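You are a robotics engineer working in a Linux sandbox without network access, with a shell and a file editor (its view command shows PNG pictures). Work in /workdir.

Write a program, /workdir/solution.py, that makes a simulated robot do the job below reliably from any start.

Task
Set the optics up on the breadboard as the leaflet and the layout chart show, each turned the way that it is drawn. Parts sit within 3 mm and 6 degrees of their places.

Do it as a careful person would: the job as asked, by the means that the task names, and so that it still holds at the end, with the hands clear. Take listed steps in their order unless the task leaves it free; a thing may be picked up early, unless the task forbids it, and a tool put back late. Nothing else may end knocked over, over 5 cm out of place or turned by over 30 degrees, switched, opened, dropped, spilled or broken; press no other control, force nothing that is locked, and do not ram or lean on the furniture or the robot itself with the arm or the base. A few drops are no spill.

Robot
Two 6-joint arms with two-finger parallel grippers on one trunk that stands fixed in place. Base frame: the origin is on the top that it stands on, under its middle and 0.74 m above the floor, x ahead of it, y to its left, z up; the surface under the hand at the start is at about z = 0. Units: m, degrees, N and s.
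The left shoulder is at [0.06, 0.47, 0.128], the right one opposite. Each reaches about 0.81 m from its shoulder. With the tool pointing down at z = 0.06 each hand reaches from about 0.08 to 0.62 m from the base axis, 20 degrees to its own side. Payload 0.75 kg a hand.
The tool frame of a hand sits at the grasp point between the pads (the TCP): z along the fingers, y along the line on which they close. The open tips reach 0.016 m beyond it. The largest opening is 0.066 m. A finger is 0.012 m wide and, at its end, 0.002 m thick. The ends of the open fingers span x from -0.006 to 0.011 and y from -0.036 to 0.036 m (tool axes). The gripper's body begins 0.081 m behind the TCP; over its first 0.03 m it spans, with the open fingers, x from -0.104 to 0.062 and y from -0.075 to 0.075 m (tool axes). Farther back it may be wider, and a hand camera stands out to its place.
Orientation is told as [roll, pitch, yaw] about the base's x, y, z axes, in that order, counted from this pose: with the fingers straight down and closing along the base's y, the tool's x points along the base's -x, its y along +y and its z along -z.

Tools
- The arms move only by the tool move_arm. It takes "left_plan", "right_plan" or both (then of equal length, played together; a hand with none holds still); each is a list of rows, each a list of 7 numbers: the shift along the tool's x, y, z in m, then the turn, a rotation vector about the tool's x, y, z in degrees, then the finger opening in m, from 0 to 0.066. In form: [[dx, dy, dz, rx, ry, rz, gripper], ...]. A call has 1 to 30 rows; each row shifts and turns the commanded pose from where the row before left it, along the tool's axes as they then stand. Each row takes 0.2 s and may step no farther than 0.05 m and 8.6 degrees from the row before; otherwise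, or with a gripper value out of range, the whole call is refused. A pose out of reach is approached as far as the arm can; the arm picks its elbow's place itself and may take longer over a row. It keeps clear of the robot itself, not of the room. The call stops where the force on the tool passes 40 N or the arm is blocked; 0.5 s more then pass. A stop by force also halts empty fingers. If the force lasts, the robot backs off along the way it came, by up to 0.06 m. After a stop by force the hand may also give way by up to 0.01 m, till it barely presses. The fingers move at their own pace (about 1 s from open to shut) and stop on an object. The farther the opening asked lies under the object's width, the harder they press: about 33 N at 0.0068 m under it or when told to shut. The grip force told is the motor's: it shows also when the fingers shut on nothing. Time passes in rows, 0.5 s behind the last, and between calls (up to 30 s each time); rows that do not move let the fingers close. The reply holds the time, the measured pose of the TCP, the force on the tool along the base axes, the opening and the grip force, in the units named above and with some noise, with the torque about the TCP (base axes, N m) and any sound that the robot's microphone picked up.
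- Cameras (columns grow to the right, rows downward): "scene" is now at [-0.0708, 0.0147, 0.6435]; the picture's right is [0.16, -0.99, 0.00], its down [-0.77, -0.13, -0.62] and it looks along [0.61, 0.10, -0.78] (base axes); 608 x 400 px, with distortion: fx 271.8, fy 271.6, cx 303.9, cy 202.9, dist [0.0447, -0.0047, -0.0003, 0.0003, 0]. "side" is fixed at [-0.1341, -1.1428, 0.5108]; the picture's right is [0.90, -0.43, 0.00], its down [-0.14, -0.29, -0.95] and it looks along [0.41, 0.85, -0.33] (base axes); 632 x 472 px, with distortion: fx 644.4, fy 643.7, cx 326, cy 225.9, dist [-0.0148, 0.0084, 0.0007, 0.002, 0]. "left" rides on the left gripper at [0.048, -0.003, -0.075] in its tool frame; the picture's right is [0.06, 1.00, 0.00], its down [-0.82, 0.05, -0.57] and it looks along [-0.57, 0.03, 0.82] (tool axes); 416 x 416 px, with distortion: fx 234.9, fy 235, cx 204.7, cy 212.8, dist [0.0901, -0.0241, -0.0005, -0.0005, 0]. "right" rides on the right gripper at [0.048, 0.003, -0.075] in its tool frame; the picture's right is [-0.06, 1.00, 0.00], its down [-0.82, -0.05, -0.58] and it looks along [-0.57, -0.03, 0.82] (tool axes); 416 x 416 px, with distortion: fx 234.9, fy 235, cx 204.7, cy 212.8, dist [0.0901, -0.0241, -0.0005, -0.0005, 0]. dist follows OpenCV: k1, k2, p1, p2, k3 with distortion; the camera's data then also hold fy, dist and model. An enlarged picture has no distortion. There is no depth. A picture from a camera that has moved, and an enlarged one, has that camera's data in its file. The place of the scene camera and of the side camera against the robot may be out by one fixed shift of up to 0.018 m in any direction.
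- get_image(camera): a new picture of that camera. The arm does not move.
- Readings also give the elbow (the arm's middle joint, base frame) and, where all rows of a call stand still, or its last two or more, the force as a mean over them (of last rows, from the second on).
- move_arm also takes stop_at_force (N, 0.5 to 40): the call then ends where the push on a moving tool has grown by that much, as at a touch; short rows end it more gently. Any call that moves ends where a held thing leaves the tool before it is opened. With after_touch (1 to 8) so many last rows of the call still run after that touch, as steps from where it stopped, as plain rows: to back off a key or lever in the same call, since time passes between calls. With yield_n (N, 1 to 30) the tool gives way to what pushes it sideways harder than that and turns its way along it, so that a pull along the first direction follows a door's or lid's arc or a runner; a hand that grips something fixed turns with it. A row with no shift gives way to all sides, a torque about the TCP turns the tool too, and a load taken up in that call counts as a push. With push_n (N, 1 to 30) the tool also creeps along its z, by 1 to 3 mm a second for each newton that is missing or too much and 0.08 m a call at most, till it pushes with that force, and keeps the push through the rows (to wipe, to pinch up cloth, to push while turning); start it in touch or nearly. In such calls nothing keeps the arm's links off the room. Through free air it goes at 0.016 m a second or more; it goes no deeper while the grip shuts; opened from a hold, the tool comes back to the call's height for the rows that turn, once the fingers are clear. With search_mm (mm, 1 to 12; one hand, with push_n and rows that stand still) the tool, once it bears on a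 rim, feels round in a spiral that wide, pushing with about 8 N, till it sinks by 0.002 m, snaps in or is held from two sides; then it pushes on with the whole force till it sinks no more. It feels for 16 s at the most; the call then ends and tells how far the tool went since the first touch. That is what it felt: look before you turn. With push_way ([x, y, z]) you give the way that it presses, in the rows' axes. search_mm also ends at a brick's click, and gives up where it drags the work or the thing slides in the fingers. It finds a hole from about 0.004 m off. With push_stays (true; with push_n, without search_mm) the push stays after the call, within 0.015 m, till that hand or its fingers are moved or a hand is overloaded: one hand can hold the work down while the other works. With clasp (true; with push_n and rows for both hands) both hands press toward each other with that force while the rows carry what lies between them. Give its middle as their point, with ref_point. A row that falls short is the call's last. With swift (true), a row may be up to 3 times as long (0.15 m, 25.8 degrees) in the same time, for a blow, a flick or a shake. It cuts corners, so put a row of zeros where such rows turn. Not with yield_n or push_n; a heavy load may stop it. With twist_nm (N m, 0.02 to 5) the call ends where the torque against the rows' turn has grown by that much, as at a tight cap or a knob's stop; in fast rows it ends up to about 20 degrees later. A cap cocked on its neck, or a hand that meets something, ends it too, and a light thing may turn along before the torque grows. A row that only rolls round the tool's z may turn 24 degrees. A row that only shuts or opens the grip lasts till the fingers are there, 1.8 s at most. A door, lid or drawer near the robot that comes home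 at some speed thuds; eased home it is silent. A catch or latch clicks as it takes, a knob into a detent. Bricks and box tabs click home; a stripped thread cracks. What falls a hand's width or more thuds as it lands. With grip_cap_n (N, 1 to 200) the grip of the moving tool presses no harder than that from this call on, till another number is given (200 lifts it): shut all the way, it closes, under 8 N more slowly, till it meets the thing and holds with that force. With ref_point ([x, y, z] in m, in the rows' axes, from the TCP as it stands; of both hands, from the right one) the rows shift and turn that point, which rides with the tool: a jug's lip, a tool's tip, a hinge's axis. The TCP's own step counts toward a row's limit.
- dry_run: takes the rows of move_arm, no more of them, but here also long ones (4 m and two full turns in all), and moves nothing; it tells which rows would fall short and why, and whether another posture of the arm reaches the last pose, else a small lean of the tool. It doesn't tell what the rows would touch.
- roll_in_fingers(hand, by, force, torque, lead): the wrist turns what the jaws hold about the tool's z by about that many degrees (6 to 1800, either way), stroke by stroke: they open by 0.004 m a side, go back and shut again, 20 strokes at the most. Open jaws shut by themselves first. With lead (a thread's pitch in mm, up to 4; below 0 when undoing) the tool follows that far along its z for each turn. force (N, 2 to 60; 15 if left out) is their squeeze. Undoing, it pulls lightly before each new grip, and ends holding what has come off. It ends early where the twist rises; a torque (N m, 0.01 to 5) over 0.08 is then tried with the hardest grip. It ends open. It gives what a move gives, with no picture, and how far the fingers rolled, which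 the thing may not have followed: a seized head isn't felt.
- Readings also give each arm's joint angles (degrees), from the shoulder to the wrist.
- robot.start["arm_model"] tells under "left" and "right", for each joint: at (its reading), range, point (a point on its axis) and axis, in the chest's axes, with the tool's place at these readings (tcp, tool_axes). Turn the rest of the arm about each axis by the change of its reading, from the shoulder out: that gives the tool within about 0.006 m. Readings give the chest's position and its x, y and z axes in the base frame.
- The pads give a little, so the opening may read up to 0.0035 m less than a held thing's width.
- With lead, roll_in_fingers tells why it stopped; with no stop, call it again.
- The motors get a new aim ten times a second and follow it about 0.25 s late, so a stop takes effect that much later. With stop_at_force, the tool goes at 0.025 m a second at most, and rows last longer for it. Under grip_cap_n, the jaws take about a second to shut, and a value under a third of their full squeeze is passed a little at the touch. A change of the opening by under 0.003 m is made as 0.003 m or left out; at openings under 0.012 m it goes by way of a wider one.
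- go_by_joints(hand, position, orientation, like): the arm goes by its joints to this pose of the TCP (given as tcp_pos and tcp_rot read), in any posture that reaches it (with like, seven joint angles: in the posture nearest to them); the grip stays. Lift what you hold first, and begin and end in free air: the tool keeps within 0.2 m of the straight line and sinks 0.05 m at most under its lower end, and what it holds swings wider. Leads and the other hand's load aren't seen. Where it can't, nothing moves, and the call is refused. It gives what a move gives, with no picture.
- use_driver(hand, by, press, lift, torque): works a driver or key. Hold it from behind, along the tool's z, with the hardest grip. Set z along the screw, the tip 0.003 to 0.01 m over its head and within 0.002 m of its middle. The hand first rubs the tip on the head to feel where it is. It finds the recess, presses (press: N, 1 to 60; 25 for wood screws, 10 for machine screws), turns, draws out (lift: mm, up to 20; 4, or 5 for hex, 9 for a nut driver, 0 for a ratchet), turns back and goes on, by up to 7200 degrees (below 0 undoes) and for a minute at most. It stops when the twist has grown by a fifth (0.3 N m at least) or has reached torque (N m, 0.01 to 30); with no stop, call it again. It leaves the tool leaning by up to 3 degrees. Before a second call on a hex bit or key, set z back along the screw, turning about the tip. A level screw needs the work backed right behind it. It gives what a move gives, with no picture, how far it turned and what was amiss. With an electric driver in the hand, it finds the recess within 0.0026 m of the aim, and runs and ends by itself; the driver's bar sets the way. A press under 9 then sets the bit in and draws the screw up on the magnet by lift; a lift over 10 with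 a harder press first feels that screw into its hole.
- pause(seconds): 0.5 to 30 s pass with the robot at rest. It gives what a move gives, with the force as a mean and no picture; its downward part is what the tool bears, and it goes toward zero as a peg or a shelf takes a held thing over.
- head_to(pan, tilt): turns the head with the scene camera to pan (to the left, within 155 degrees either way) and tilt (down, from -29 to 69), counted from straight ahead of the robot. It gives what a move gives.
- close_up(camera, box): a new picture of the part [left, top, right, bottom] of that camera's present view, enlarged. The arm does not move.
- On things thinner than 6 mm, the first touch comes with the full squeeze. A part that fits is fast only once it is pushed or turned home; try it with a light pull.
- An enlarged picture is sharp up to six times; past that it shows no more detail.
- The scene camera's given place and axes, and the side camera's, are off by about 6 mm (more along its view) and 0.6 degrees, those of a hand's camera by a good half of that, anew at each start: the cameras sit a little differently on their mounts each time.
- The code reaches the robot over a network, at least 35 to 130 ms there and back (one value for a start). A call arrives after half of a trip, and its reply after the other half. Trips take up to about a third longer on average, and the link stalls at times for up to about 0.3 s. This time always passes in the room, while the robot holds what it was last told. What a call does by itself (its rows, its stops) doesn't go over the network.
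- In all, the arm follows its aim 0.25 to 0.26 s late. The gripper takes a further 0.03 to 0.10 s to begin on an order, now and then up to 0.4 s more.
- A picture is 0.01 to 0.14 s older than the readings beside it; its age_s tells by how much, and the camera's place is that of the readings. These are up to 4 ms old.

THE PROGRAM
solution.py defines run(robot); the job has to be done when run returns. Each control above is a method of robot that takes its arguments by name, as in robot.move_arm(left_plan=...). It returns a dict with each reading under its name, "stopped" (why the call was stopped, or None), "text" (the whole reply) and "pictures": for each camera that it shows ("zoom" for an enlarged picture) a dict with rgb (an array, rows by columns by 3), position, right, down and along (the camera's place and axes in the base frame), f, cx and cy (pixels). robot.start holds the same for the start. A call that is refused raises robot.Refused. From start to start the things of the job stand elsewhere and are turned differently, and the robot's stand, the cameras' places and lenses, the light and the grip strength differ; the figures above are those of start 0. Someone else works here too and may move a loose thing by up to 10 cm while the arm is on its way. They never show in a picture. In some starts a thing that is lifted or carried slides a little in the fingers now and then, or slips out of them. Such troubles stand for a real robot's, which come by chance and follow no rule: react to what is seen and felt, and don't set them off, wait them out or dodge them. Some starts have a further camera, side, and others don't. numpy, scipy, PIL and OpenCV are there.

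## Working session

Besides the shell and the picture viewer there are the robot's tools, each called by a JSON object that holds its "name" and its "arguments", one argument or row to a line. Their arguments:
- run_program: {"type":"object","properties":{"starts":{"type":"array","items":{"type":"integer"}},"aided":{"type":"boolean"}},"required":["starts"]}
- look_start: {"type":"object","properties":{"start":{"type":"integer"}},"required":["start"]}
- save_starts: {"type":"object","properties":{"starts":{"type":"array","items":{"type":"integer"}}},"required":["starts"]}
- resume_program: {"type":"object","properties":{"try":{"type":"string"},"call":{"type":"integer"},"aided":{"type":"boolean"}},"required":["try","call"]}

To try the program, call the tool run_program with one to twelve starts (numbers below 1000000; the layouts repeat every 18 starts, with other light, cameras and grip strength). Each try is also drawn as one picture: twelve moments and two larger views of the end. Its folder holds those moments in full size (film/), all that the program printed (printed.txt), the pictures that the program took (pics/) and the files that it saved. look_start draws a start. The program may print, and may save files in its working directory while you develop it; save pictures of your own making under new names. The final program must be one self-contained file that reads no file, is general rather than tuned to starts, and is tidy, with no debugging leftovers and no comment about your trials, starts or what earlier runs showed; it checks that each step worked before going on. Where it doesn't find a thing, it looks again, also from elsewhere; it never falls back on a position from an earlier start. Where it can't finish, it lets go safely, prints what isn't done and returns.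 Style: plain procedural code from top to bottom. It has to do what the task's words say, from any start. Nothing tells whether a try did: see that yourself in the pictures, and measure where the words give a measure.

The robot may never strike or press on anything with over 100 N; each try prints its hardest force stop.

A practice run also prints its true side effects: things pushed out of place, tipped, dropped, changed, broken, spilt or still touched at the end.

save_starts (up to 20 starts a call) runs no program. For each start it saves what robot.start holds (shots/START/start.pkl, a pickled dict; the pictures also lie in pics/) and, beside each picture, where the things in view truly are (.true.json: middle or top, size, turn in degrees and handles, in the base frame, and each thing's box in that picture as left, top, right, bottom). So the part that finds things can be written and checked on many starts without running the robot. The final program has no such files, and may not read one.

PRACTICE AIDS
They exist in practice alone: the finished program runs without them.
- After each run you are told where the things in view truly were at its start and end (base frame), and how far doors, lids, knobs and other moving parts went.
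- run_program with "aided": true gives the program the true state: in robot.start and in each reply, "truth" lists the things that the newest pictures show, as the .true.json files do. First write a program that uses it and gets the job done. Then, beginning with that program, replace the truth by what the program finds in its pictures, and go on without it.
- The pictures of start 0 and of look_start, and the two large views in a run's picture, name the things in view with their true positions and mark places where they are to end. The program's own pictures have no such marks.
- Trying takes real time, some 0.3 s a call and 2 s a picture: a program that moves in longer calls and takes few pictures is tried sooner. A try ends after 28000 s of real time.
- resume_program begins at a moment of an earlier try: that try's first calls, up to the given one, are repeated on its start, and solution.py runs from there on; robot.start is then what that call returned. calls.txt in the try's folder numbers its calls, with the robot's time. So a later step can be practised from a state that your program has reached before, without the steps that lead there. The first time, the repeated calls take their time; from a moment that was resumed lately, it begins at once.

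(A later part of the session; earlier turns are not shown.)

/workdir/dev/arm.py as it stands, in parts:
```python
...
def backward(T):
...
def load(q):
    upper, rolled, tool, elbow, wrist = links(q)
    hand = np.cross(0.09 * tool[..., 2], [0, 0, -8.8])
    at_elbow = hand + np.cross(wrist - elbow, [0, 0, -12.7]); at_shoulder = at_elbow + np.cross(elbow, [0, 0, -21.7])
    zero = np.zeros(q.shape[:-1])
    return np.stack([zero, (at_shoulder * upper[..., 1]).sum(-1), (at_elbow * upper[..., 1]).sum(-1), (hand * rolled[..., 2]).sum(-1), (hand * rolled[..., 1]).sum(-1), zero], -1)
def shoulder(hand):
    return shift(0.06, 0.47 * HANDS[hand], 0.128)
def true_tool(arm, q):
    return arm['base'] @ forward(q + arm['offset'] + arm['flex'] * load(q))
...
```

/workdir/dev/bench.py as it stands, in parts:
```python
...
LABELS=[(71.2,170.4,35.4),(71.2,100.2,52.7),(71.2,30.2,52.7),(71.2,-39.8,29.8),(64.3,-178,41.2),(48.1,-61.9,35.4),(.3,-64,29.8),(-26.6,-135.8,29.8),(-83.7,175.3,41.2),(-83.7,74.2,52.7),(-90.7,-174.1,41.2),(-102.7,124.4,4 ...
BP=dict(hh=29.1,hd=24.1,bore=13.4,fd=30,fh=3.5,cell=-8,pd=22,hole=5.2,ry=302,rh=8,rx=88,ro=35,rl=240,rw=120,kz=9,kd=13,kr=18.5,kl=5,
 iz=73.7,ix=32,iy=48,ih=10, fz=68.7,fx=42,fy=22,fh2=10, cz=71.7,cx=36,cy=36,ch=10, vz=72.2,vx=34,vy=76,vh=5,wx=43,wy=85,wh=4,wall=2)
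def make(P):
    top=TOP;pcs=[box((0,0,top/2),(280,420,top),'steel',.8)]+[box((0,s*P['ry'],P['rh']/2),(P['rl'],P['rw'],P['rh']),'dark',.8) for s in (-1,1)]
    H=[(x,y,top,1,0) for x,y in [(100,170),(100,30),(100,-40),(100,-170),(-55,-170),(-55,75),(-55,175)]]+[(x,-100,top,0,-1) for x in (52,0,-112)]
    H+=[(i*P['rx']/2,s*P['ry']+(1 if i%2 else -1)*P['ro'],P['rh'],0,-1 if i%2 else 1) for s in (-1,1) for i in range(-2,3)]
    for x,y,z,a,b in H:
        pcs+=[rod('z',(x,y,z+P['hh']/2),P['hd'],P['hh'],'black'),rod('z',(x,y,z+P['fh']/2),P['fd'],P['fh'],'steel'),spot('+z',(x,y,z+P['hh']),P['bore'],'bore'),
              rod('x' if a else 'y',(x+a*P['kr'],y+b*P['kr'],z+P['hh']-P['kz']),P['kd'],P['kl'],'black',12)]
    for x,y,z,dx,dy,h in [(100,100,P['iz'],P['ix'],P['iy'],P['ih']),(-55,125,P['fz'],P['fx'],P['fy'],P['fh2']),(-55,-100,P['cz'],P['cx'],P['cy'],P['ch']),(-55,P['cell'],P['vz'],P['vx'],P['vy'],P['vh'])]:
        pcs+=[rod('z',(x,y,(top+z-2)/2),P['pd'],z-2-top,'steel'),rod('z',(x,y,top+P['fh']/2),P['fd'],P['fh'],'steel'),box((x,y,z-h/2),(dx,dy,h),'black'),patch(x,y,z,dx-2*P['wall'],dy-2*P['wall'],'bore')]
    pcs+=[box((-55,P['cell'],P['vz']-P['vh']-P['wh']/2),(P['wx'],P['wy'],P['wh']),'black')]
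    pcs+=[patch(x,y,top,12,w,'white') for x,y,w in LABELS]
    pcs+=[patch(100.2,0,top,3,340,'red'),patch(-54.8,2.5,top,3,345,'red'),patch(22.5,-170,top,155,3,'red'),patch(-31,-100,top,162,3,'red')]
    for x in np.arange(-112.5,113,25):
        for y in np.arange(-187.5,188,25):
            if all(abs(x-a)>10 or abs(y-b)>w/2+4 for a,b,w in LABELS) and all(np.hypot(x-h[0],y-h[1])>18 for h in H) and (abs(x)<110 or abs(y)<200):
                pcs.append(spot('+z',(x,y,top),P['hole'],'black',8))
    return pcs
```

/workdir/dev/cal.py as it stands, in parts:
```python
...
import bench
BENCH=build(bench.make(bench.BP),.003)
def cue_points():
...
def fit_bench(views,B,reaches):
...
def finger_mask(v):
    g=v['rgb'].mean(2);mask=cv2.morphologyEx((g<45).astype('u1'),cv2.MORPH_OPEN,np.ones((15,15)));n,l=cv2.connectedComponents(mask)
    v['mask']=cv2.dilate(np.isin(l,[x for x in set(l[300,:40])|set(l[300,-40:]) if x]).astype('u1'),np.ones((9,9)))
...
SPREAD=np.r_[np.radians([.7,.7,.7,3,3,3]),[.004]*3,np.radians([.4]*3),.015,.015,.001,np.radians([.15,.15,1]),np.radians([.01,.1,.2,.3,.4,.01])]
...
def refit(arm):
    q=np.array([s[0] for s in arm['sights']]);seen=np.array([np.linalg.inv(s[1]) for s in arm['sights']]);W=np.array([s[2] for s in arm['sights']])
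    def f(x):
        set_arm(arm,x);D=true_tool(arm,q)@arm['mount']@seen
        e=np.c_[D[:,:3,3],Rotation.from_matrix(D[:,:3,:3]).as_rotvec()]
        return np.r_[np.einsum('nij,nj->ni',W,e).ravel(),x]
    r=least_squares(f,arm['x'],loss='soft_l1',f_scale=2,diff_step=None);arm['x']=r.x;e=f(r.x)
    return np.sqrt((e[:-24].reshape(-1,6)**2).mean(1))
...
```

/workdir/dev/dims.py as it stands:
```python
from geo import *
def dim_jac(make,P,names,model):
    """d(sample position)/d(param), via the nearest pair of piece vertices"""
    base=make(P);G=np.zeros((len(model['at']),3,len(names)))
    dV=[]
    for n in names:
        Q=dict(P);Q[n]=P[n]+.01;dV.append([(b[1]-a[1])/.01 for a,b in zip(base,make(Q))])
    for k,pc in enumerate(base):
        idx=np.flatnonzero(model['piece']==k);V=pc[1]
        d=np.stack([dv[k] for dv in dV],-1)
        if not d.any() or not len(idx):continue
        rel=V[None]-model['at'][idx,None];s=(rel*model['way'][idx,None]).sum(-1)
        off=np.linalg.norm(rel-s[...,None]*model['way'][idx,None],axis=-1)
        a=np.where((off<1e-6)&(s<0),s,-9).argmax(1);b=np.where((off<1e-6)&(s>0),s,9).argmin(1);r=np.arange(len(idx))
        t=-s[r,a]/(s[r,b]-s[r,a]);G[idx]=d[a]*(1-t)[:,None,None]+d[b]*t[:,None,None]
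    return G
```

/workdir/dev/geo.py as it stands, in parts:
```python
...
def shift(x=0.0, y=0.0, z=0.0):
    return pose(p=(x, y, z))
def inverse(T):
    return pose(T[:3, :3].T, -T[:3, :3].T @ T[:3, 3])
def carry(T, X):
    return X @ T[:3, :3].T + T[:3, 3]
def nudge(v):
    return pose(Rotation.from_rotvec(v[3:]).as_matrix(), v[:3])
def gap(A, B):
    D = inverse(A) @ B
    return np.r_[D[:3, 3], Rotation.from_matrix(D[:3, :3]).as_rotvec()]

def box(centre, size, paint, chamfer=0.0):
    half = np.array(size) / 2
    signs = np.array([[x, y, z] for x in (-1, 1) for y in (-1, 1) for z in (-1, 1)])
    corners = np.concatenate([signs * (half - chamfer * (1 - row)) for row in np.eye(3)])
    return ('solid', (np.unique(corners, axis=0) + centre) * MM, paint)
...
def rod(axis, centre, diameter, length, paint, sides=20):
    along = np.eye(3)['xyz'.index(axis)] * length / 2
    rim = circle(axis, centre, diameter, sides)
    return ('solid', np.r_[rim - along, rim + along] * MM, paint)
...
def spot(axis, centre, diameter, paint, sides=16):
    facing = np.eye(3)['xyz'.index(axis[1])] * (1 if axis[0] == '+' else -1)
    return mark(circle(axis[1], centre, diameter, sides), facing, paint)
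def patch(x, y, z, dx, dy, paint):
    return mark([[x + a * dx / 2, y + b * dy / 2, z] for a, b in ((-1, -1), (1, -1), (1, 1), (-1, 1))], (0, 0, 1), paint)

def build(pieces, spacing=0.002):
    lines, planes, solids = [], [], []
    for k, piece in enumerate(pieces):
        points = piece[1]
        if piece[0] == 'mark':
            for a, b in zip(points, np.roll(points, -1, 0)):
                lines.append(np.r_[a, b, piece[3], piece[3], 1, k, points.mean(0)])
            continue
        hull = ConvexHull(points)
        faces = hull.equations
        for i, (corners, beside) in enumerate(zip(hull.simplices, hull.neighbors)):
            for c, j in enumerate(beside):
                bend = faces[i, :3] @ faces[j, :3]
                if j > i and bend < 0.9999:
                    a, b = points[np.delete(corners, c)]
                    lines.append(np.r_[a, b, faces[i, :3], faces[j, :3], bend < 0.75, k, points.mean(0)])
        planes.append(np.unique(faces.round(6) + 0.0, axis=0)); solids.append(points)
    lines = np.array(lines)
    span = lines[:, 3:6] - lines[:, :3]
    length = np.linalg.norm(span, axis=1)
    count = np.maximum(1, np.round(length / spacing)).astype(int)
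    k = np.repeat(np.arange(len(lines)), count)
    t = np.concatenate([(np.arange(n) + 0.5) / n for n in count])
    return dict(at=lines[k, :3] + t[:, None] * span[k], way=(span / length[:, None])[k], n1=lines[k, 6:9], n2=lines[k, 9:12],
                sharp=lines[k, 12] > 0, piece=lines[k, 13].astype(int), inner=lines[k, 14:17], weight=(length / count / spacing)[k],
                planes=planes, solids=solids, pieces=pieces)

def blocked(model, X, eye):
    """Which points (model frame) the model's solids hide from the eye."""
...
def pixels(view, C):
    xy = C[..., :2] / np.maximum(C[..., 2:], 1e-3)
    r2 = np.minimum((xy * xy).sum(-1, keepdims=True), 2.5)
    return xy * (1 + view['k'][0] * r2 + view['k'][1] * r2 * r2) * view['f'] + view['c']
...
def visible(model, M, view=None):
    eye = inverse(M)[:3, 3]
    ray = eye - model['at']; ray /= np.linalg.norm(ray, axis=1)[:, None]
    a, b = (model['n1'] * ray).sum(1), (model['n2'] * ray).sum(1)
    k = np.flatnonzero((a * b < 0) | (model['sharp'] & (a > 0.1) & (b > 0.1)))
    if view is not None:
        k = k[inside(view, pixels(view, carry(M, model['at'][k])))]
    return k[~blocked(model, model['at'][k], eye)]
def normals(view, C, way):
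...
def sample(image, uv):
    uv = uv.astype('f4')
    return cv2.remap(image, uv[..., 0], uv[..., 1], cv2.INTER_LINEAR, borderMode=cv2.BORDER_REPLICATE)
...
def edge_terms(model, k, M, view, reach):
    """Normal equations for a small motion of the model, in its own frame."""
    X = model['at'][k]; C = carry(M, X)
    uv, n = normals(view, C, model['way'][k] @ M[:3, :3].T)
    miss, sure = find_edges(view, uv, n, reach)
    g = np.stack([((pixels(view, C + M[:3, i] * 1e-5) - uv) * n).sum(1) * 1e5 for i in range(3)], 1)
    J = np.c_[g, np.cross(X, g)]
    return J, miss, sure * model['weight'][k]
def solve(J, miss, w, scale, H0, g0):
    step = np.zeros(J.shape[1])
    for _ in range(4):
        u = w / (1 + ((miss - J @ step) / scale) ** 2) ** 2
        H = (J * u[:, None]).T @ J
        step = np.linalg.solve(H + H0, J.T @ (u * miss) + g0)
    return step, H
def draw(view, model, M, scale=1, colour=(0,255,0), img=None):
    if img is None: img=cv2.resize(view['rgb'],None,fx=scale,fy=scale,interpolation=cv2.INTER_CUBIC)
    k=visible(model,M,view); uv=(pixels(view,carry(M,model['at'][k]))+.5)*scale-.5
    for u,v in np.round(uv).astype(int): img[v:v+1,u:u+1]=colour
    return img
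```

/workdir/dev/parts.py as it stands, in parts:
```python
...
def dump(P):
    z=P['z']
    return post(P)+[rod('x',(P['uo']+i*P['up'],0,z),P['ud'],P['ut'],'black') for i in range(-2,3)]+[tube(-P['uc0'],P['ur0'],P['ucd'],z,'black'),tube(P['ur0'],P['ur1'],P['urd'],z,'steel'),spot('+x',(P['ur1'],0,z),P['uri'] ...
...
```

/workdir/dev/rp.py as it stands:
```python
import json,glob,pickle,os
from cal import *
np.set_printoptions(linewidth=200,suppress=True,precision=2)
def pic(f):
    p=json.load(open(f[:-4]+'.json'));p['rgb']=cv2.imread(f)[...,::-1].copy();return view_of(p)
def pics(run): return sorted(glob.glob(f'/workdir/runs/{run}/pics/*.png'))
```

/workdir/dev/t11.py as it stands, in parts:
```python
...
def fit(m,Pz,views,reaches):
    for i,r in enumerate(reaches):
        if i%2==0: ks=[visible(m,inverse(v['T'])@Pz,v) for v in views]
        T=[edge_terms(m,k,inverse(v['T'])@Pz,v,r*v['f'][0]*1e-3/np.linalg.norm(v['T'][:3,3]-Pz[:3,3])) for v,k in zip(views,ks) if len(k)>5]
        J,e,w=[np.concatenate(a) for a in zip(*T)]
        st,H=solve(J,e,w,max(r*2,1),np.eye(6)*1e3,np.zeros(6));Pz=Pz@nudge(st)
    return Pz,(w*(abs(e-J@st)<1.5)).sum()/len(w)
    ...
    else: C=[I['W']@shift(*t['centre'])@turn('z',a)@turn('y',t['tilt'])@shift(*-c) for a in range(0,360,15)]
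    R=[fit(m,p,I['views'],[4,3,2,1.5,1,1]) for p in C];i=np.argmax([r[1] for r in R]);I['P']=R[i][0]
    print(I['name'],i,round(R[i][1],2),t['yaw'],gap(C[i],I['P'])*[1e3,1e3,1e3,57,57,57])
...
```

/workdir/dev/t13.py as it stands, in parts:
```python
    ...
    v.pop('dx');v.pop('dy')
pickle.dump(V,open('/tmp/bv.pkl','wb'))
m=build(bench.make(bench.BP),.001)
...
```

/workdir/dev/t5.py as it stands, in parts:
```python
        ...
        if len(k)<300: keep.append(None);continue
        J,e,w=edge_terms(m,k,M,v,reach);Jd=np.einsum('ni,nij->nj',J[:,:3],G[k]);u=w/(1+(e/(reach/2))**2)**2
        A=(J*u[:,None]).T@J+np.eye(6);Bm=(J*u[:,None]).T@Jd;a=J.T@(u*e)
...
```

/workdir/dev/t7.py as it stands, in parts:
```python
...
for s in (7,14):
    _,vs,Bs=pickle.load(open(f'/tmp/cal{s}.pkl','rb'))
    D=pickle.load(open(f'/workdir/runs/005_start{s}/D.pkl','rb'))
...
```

View /tmp/a.png

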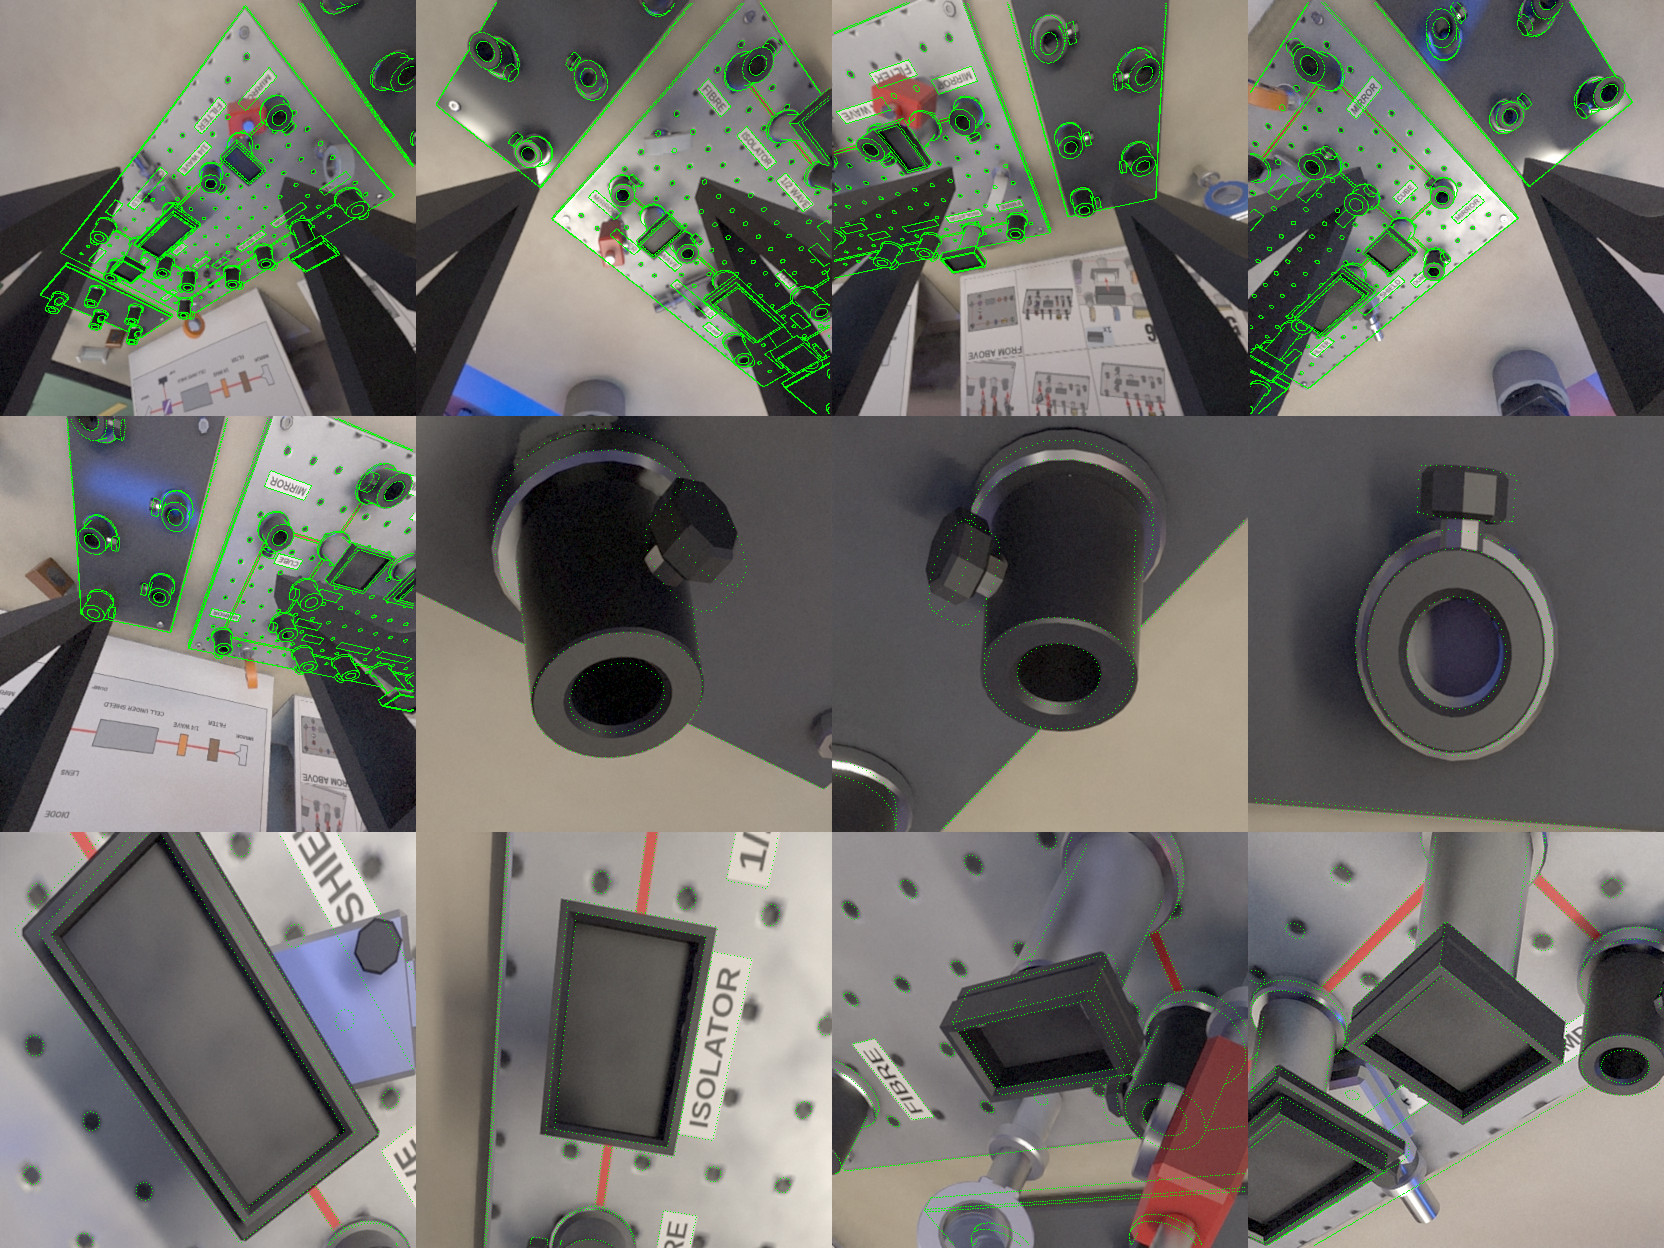

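```bash
cd /workdir/dev; python3 - <<'EOF'
import re
s=open('geo.py').read()
s=s.replace("return k[~blocked(model, model['at'][k], eye)]","return k[~blocked(model, model['at'][k] + model['lift'][k], eye)]")
s=s.replace("sharp=lines[k, 12] > 0,","sharp=lines[k, 12] > 0, lift=lines[k, 6:9] * (lines[k, 6:9] == lines[k, 9:12]).all(1)[:, None] * 0.0015,")
open('geo.py','w').write(s)
s=open('bench.py').read()
s=s.replace("BP=dict(","BP=dict(mouth=15,cham=1,rx0=0,ry2=302,rhh=29.1,tfd=30,tfh=3.5,rfh=3.5,")
s=s.replace("kz=9,kd=13,kr=18.5","kz=11,kd=11,kr=18.5")
s=s.replace("box((0,s*P['ry'],","box((P['rx0'],s*P['ry2'],")
s=s.replace("(i*P['rx']/2,","(P['rx0']+i*P['rx']/2,")
s=s.replace("""        pcs+=[rod('z',(x,y,z+P['hh']/2),P['hd'],P['hh'],'black'),rod('z',(x,y,z+P['fh']/2),P['fd'],P['fh'],'steel'),spot('+z',(x,y,z+P['hh']),P['bore'],'bore'),
              rod('x' if a else 'y',(x+a*P['kr'],y+b*P['kr'],z+P['hh']-P['kz'])""","""        hh,fh=(P['hh'],P['fh']) if abs(y)<220 else (P['rhh'],P['rfh'])
        pcs+=[rod('z',(x,y,z+hh/2),P['hd'],hh,'black'),rod('z',(x,y,z+fh/2),P['fd'],fh,'steel'),spot('+z',(x,y,z+hh-P['cham']),P['bore'],'bore'),spot('+z',(x,y,z+hh),P['mouth'],'bore'),
              rod('x' if a else 'y',(x+a*P['kr'],y+b*P['kr'],z+hh-P['kz'])""")
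s=s.replace("rod('z',(x,y,top+P['fh']/2),P['fd'],P['fh'],'steel'),box","rod('z',(x,y,top+P['tfh']/2),P['tfd'],P['tfh'],'steel'),box").replace("bore=13.4","bore=13")
open('bench.py','w').write(s)
EOF
cat > t14.py <<'EOF'
from rp import *
import bench
from dims import dim_jac
V=pickle.load(open('/tmp/bv.pkl','rb'));P=dict(bench.BP);names=list(P);make=bench.make
for s in (7,6,14):
    out,vs,Bs=pickle.load(open(f'/tmp/cal{s}.pkl','rb'))
    for o in out[::2]:
        if o['q']>.3: o['v']['M']=inverse(o['true'])@o['B'];V.append(o['v'])
    for v in vs: v['M']=inverse(v['T'])@Bs;V.append(v)
for reach in (3,3,2,2,2,1.5,1.5,1.5,1,1):
    m=build(make(P),.002);G=dim_jac(make,P,names,m);n=len(names);H=np.eye(n)*10;g=np.zeros(n);keep=[];rs=[]
    for v in V:
        M=v['M'];k=visible(m,M,v);r=reach*max(1,v['f'][0]/400 if 'hand' in v else 1)
        if 'mask' in v: k=k[sample(v['mask'],pixels(v,carry(M,m['at'][k]))[None])[0]==0]
        if len(k)<100: keep.append(None);continue
        J,e,w=edge_terms(m,k,M,v,r);Jd=np.einsum('ni,nij->nj',J[:,:3],G[k]);u=w/(1+(e/(r/2))**2)**2/(r/reach)
        A=(J*u[:,None]).T@J+np.eye(6);Bm=(J*u[:,None]).T@Jd;a=J.T@(u*e)
        H+=(Jd*u[:,None]).T@Jd-Bm.T@np.linalg.solve(A,Bm);g+=Jd.T@(u*e)-Bm.T@np.linalg.solve(A,a);keep.append((A,Bm,a));rs.append(np.sqrt((u*e*e).sum()/u.sum()))
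        v.pop('dx');v.pop('dy')
    d=np.linalg.solve(H,g)*1.5
    for i,nm in enumerate(names):P[nm]+=d[i]
    for v,kp in zip(V,keep):
        if kp: v['M']=v['M']@nudge(np.linalg.solve(kp[0],kp[2]-kp[1]@d)*1.3)
    print(reach,np.mean(rs),abs(d).max())
print({k:round(float(x),2) for k,x in P.items()})
m=build(bench.make(P),.001)
sel=[v for v in V if v.get('kind')=='holder' and 'hand' in v][::4]+[v for v in V if v.get('kind')=='tray' and 'hand' in v][:16:2]
im=[draw(dict(v,rgb=(255*(v['rgb']/255.)**.6).astype('u1')),m,v['M']) for v in sel]
cv2.imwrite('/tmp/a.png',np.vstack([np.hstack(im[i:i+4]) for i in (0,4,8)])[...,::-1])
for v in V:
    if v.get('kind')=='cal':print(gap(v['T'],inverse(v['M']))*[1e3,1e3,1e3,57,57,57]) if v['s']==8 else 0
EOF
time python3 t14.py
```

```text
3 0.8042222941032124 1.5960018356341634
3 0.8229388734801906 1.0845489191960889
2 0.6242676273817538 0.27339807338305105
2 0.6053753938941328 0.19382939500781574
2 0.5967591652761389 0.13096301761767234
1.5 0.492074518762393 0.18673642929969794
1.5 0.48349032813551757 0.2492687888485567
1.5 0.47816807449214577 0.3348452150654243
1 0.3568085948311846 0.2605850642988635
1 0.3505761921241125 0.19657139340520324
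{'mouth': 13.46, 'cham': 0.31, 'rx0': 0.28, 'ry2': 304.94, 'rhh': 30.0, 'tfd': 30.61, 'tfh': 3.18, 'rfh': 3.64, 'hh': 29.08, 'hd': 24.37, 'bore': 13.33, 'fd': 29.99, 'fh': 5.26, 'cell': -7.86, 'pd': 24.33, 'hole': 5.15, 'ry': 305.05, 'rh': 6.47, 'rx': 88.02, 'ro': 34.99, 'rl': 240.4, 'rw': 120.94, 'kz': 11.34, 'kd': 10.62, 'kr': 18.94, 'kl': 5.31, 'iz': 74.58, 'ix': 31.23, 'iy': 46.87, 'ih': 9.91, 'fz': 69.98, 'fx': 41.88, 'fy': 21.99, 'fh2': 10.22, 'cz': 72.79, 'cx': 35.95, 'cy': 36.62, 'ch': 9.57, 'vz': 72.83, 'vx': 33.41, 'vy': 76.21, 'vh': 5.24, 'wx': 42.61, 'wy': 84.85, 'wh': 2.96, 'wall': 1.38}
[-1.11  0.75 -0.67  0.13  0.22  0.12]
[-0.34 -0.25  0.06 -0.05  0.08  0.04]
[ 0.24 -1.58 -0.17 -0.29 -0.03  0.01]
[-0.24  0.09  0.21  0.03  0.14 -0.04]
[-0.47  0.71 -0.1   0.1   0.08  0.01]
[-0.58  0.6   0.1   0.09  0.13  0.08]
[-0.27  0.32  0.11  0.04  0.1   0.05]
[-0.44 -0.5  -0.25 -0.07  0.06  0.04]
[-0.08  1.66 -1.32  0.19 -0.02  0.02]
[ 0.13 -1.05 -0.84 -0.15  0.01 -0.05]
[-0.   -0.08 -0.49 -0.06  0.05 -0.04]
[-1.02  0.32 -0.38  0.09  0.2   0.14]
[-0.61  1.51 -0.34  0.29  0.04  0.  ]
[ 0.31  0.03  0.15 -0.01 -0.11 -0.07]
[-0.59 -0.24 -0.96 -0.04  0.04  0.07]
[-0.94  0.8  -0.63  0.14  0.23  0.07]
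real	1m6.779s
user	1m59.624s
sys	0m1.732s
```

View /tmp/a.png

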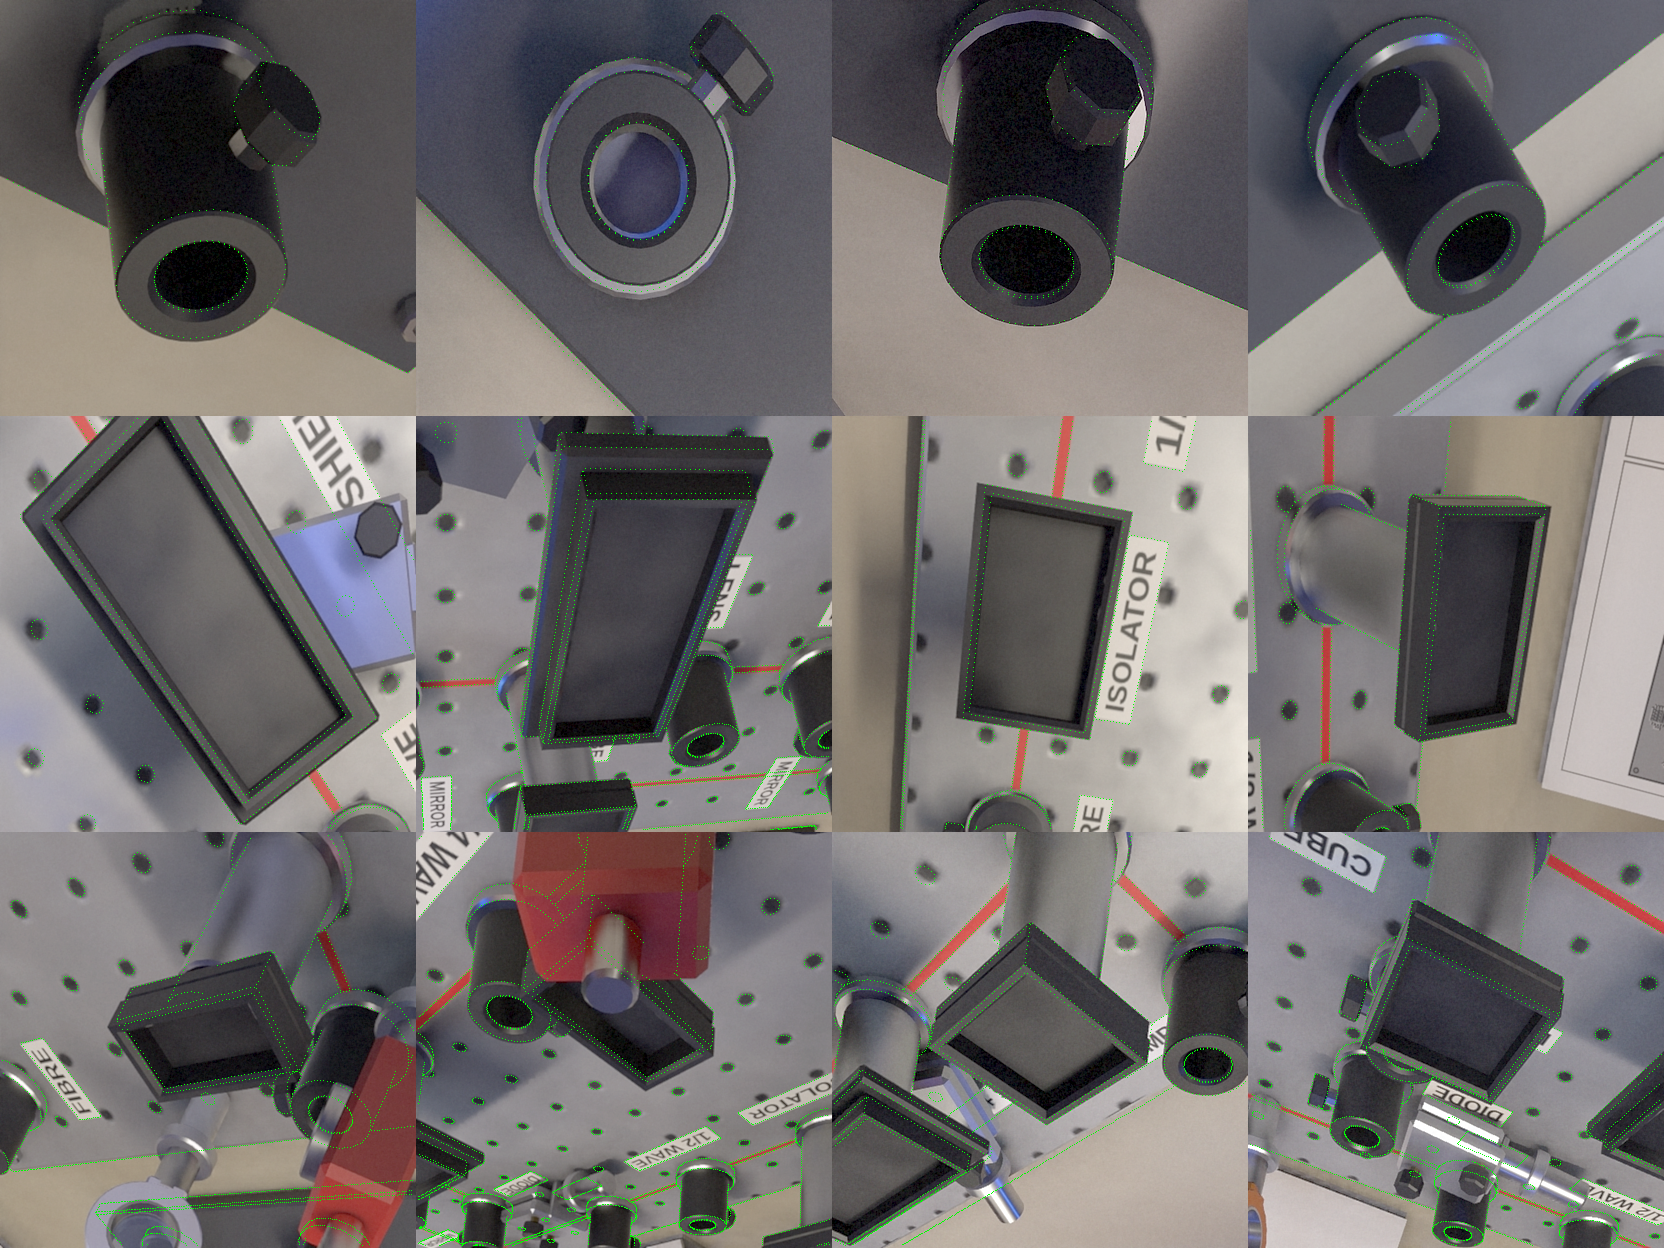

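```bash
cd /workdir/dev; cat > bench.py <<'EOF'
from geo import *
TOP, RACK, HOLDER = 12.7, 7.6, 29.1
LABELS=[(71.2,170.4,35.4),(71.2,100.2,52.7),(71.2,30.2,52.7),(71.2,-39.8,29.8),(64.3,-178,41.2),(48.1,-61.9,35.4),(.3,-64,29.8),(-26.6,-135.8,29.8),(-83.7,175.3,41.2),(-83.7,74.2,52.7),(-90.7,-174.1,41.2),(-102.7,124.4,41.2),(-102.7,-4.8,81.8),(-119.7,-64,29.8)]
HOLDERS = ([(x, y, TOP, 1, 0) for x, y in [(100, 170), (100, 30), (100, -40), (100, -170), (-55, -170), (-55, 75), (-55, 175)]] + [(x, -100, TOP, 0, -1) for x in (52, 0, -112)]
           + [(44 * i, 305 * s + (35 if i % 2 else -35), RACK, 0, -1 if i % 2 else 1) for s in (-1, 1) for i in range(-2, 3)])
TRAYS = [(100, 100, 74.6, 31.4, 46.9, 10), (-55, 125, 69.8, 42, 22, 10), (-55, -100, 72.7, 36, 36.2, 10), (-55, -8, 72.8, 33.6, 76.1, 5.2)]
def bench_pieces():
    pieces = [box((0, 0, TOP / 2), (280, 420, TOP), 'steel', 0.8)] + [box((0, y, RACK / 2), (240, 120, RACK), 'dark', 0.8) for y in (-305, 305)]
    for x, y, z, a, b in HOLDERS:
        pieces += [rod('z', (x, y, z + HOLDER / 2), 24.3, HOLDER, 'black'), rod('z', (x, y, z + 2), 30, 4, 'steel'), spot('+z', (x, y, z + HOLDER - 0.3), 13.3, 'bore'),
                   rod('x' if a else 'y', (x + a * 18.9, y + b * 18.9, z + 17.8), 10.6, 5.3, 'black', 8)]
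    for x, y, z, dx, dy, h in TRAYS:
        pieces += [rod('z', (x, y, (TOP + z - 6) / 2), 24.3, z - 6 - TOP, 'steel'), rod('z', (x, y, TOP + 1.7), 30.4, 3.4, 'steel'), box((x, y, z - h / 2), (dx, dy, h), 'black'),
                   patch(x, y, z, dx - 3.4, dy - 3.4, 'bore')]
    pieces += [box((-55, -8, 66.1), (42.6, 85, 3), 'black')] + [patch(x, y, TOP, 12, w, 'white') for x, y, w in LABELS]
    pieces += [patch(x, y, TOP, dx, dy, 'red') for x, y, dx, dy in ((100.2, 0, 3, 340), (-54.8, 2.5, 3, 345), (22.5, -170, 155, 3), (-31, -100, 162, 3))]
    for x in np.arange(-112.5, 113, 25):
        for y in np.arange(-187.5, 188, 25):
            if all(abs(x - a) > 10 or abs(y - b) > w / 2 + 4 for a, b, w in LABELS) and all(np.hypot(x - h[0], y - h[1]) > 18 for h in HOLDERS):
                pieces.append(spot('+z', (x, y, TOP), 5.15, 'black', 8))
    return pieces
EOF
sed -i 's/BENCH=build(bench.make(bench.BP),.003)/BENCH=build(bench.bench_pieces(),.003)/' cal.py
cat > t15.py <<'EOF'
from rp import *
import cal
def locate(v,B):
    B,q,H=fit_bench([v],B,[3,2,1.5,1.5]);T=inverse(B)@v['T'];A=np.eye(6);A[:3,3:]=np.cross(np.eye(3),T[:3,3])
    C=np.linalg.inv(H+np.eye(6))*1.5**2+A@np.diag([.0002]*3+[.001]*3)**2@A.T
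    return q,(v['q'],T,np.linalg.inv(np.linalg.cholesky(C)))
for s in (14,8):
    D,W,arms=pickle.load(open(f'/workdir/runs/007_start{s}/D.pkl','rb'));F=pics(f'007_start{s}')
    sv=[pic(f) for f in F if f.endswith('zoom.png')][:3];old=[v for n,t,v in D if 'hand' not in v][0]['T']@inverse(sv[0]['T'])
    B,q,_=fit_bench(sv,inverse(old),[5,3,2]);B,q,_=fit_bench(sv,B,[2,1.5,1.5]);print('scene',q,gap(inverse(old),B)*1e3)
    for n,t,v in D:
        if 'hand' not in v: v['T']=inverse(B)@inverse(old)@v['T']
    for hand,arm in arms.items():
        vs=[pic(f) for f in F if f.endswith(hand+'.png')][1:9]
        for v in vs: v['q']=backward(inverse(shoulder(hand))@v['T']@inverse(arm['given mount']));finger_mask(v)
        for it in range(3):
            R=[]
            for v in vs: v['T']=true_tool(arm,v['q'])@arm['mount'];R.append(locate(v,fit_bench([v],np.eye(4),[6,4,3])[0]))
            arm['sights']=[r[1] for r in R];print(hand,np.array([r[0] for r in R]),refit(arm))
        print(np.round(arm['x']*SPREAD*np.r_[[57.3]*6,[1e3]*3,[57.3]*3,[1e3]*3,[57.3]*9],2))
        print('board in base',gap(np.eye(4),shoulder(hand)@inverse(arm['base']))*[1e3,1e3,1e3,57,57,57])
        for n,t,v in D:
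            if v.get('hand')==hand: v['T']=true_tool(arm,v['q'])@arm['mount']
    pickle.dump((D,[a['base']@inverse(shoulder(h)) for h,a in arms.items()],arms),open(f'/tmp/D{s}.pkl','wb'))
    import json
    print([t for t in json.load(open(f'/workdir/shots/{s}/pics/000_scene.true.json'))['things'] if t['size'][0]>.2])
EOF
time python3 t15.py
```

```text
scene 0.5214328736904404 [ 0.51  0.09 -0.66  0.98 -2.45  0.35]
left [0.41 0.46 0.51 0.52 0.51 0.5  0.44 0.47] [1.29 0.85 0.41 0.4  0.33 0.77 0.43 0.53]
left [0.41 0.46 0.51 0.52 0.51 0.5  0.44 0.47] [1.29 0.85 0.41 0.39 0.34 0.78 0.43 0.53]
left [0.41 0.46 0.51 0.52 0.51 0.5  0.44 0.47] [1.29 0.85 0.41 0.4  0.34 0.78 0.42 0.53]
[ 0.1  -0.26 -0.27 -2.76 -0.33  2.08  1.03 -3.77  1.58 -0.41  0.06  0.08 -7.11 16.5  -0.19 -0.19  0.02  0.21  0.    0.01  0.06  0.1  -0.08  0.  ]
board in base [356.3   43.64  -1.09   0.19  -0.02  -0.68]
right [0.48 0.51 0.54 0.51 0.55 0.54 0.56 0.53] [0.57 0.42 0.31 0.42 0.43 0.37 0.52 0.66]
right [0.48 0.51 0.54 0.51 0.55 0.54 0.56 0.53] [0.58 0.42 0.31 0.42 0.43 0.37 0.52 0.66]
right [0.48 0.51 0.54 0.51 0.55 0.54 0.56 0.53] [0.58 0.42 0.31 0.42 0.43 0.37 0.52 0.66]
[-0.41 -0.25 -0.02  2.86  1.71  1.89  4.39  0.14  1.55 -0.33 -0.08 -0.06 -6.7   9.45 -0.14  0.02 -0.2  -0.88  0.    0.01  0.06  0.04 -0.03  0.  ]
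board in base [348.94  55.79  -1.05  -0.02   0.2    0.4 ]
[{'name': 'leaflet', 'centre': [0.669, 0.275, 0.133], 'size': [0.42, 0.193, 0.265], 'yaw': -90.0, 'tilt': 0, 'foot_top_z': [0.0, 0.265], 'box': [179, 110, 298, 198]}]
scene 0.5574253977066776 [ 0.53 -0.01 -0.69 -0.68 -2.54 -0.27]
left [0.5  0.49 0.54 0.6  0.56 0.55 0.54 0.55] [0.5  0.48 0.93 0.52 0.27 0.49 0.19 0.29]
left [0.5  0.49 0.54 0.6  0.56 0.55 0.54 0.54] [0.5  0.48 0.92 0.52 0.27 0.49 0.19 0.29]
left [0.5  0.49 0.54 0.6  0.56 0.55 0.54 0.54] [0.5  0.48 0.93 0.52 0.27 0.49 0.19 0.29]
[-0.52  0.18 -0.18  3.02  0.66 -3.37 -1.83 -1.98 12.08 -0.07 -0.18 -0.18  0.76 -3.45  0.19 -0.02 -0.05 -1.15  0.   -0.01  0.02  0.01  0.04  0.  ]
board in base [361.49   5.13  -0.64   0.02   0.05   0.47]
right [0.44 0.5  0.52 0.5  0.55 0.5  0.5  0.5 ] [0.72 0.49 0.28 0.54 0.53 0.27 0.62 0.78]
right [0.44 0.5  0.52 0.5  0.55 0.5  0.5  0.5 ] [0.72 0.49 0.28 0.54 0.53 0.27 0.62 0.78]
right [0.44 0.5  0.52 0.5  0.55 0.5  0.5  0.5 ] [0.72 0.49 0.28 0.54 0.53 0.27 0.62 0.78]
[-0.31 -0.2  -0.31  1.44  2.4  -0.87  1.78 -3.43 -1.11 -0.12  0.18  0.09 -6.21 -2.99 -0.52  0.23  0.39 -0.66 -0.   -0.01 -0.06  0.14  0.03  0.  ]
board in base [354.59   1.55   0.66  -0.23  -0.39  -0.02]
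[{'name': 'layout chart', 'centre': [0.669, -0.225, 0.133], 'size': [0.42, 0.193, 0.265], 'yaw': -90.0, 'tilt': 0, 'foot_top_z': [0.0, 0.265], 'box': [307, 27, 458, 138]}]
real	0m12.126s
user	0m12.893s
sys	0m0.400s
```

```bash
cd /workdir/dev; python3 - <<'EOF'
s=open('t11.py').read()
s=s.replace("pickle.load(open(f'/workdir/runs/007_start{s}/D.pkl','rb'))","pickle.load(open(f'/tmp/D{s}.pkl','rb'))").replace("W=W,","W=W[0]@nudge(gap(W[0],W[1])/2),")
s=s.replace("R=[fit(m,p,I['views'],[4,3,2,1.5,1,1]) for p in C]","C=[shift(a,b)@p for p in C for a,b in (((0,0),(0,.006),(0,-.006),(.006,0),(-.006,0)) if t['tilt']==0 else [(0,0)])];R=[fit(m,p,I['views'],[7,6,5,4,3,2,1.5,1,1]) for p in C]")
open('t11.py','w').write(s)
EOF
export OMP_NUM_THREADS=1 OPENBLAS_NUM_THREADS=1; time python3 t11.py
```

```text
fibre collimator 19 0.41 -176.0 [-0.76  2.2  -1.44  0.21  0.45  0.16]
half-wave plate 19 0.58 114.0 [-0.   -0.24 -0.45  0.39 -0.5  -0.71]
brass iris 9 0.61 150.0 [ 1.38 -1.62 -2.47  0.01  0.03 -0.59]
silver mirror 23 0.41 65.0 [ 32.94  11.58  12.43  12.99 -17.54  -1.66]
silver mirror 19 0.19 8.0 [ 1.5   3.13  1.42  4.23 -0.84  6.03]
silver mirror 8 0.15 -162.0 [-2.92  5.48  1.6   3.39  2.09  1.59]
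quarter-wave plate 9 0.64 26.0 [-0.43  2.04 -1.78  0.08  0.12 -1.08]
focusing lens 15 0.58 141.0 [-4.24  4.78 -0.71 -0.09 -0.09  0.21]
red photodiode 15 0.5 52.0 [-3.48 -3.7  -0.17  0.03 -1.33 -0.96]
beam dump 9 0.35 -70.0 [ 1.03 -0.32 -2.31 -0.64 -1.06  0.34]
optical isolator 4 0.47 -126.0 [ 1.65 -1.75 -1.67  0.23  1.04 -0.3 ]
splitter cube 19 0.54 27.0 [ 0.98  0.57  0.14  0.38 -0.61  0.08]
vapour cell 14 0.43 38.0 [ 1.99  0.17 -2.41  1.34  0.74 -0.47]
magnetic shield 10 0.56 108.0 [-1.32 -6.19 -1.28 -1.09 -0.15 -0.46]
filter block 16 0.59 -139.0 [ 0.19 10.17 -1.75 -0.12  0.08 -0.11]
fibre collimator 16 0.3 111.0 [-0.63 -1.57  1.23 -0.01 -0.17  0.05]
half-wave plate 5 0.68 -36.0 [ 1.83  4.02 -0.9  -0.23 -0.15  0.98]
brass iris 19 0.56 -47.0 [-5.29  1.71 -0.47  0.61 -0.02 -0.22]
silver mirror 5 0.27 173.0 [ 5.35 -1.28  3.67 -7.19 -8.16 -5.67]
silver mirror 7 0.18 -162.0 [  5.42  -1.15   5.15  -1.03 -11.3   -4.75]
silver mirror 9 0.22 -135.0 [ 4.15 -2.54  4.56 -1.01 -8.25  2.31]
quarter-wave plate 9 0.54 -29.0 [ 5.24 -4.68 -0.67 -0.47  0.28 -2.72]
focusing lens 6 0.64 14.0 [-2.27  3.08 -0.84 -0.01  0.32  0.58]
red photodiode 15 0.5 68.0 [-2.27  2.16 -1.66  0.16 -1.79  0.54]
beam dump 19 0.39 -163.0 [ 2.98 -5.52  1.73 -1.92 -1.26  4.46]
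optical isolator 3 0.41 139.0 [ 7.15  0.45  1.37  0.14 -0.9  -0.41]
splitter cube 7 0.48 -117.0 [-7.62  6.81 -1.4  -0.14 -0.49  0.19]
vapour cell 11 0.37 65.0 [1.08 0.48 1.64 1.26 0.97 0.34]
magnetic shield 2 0.69 -48.0 [-9.66  4.19 -2.62  0.82  0.1   0.38]
filter block 19 0.45 -97.0 [-6.5  -3.73  0.49  0.03  0.17  0.37]
real	0m33.223s
user	0m32.774s
sys	0m0.314s
```

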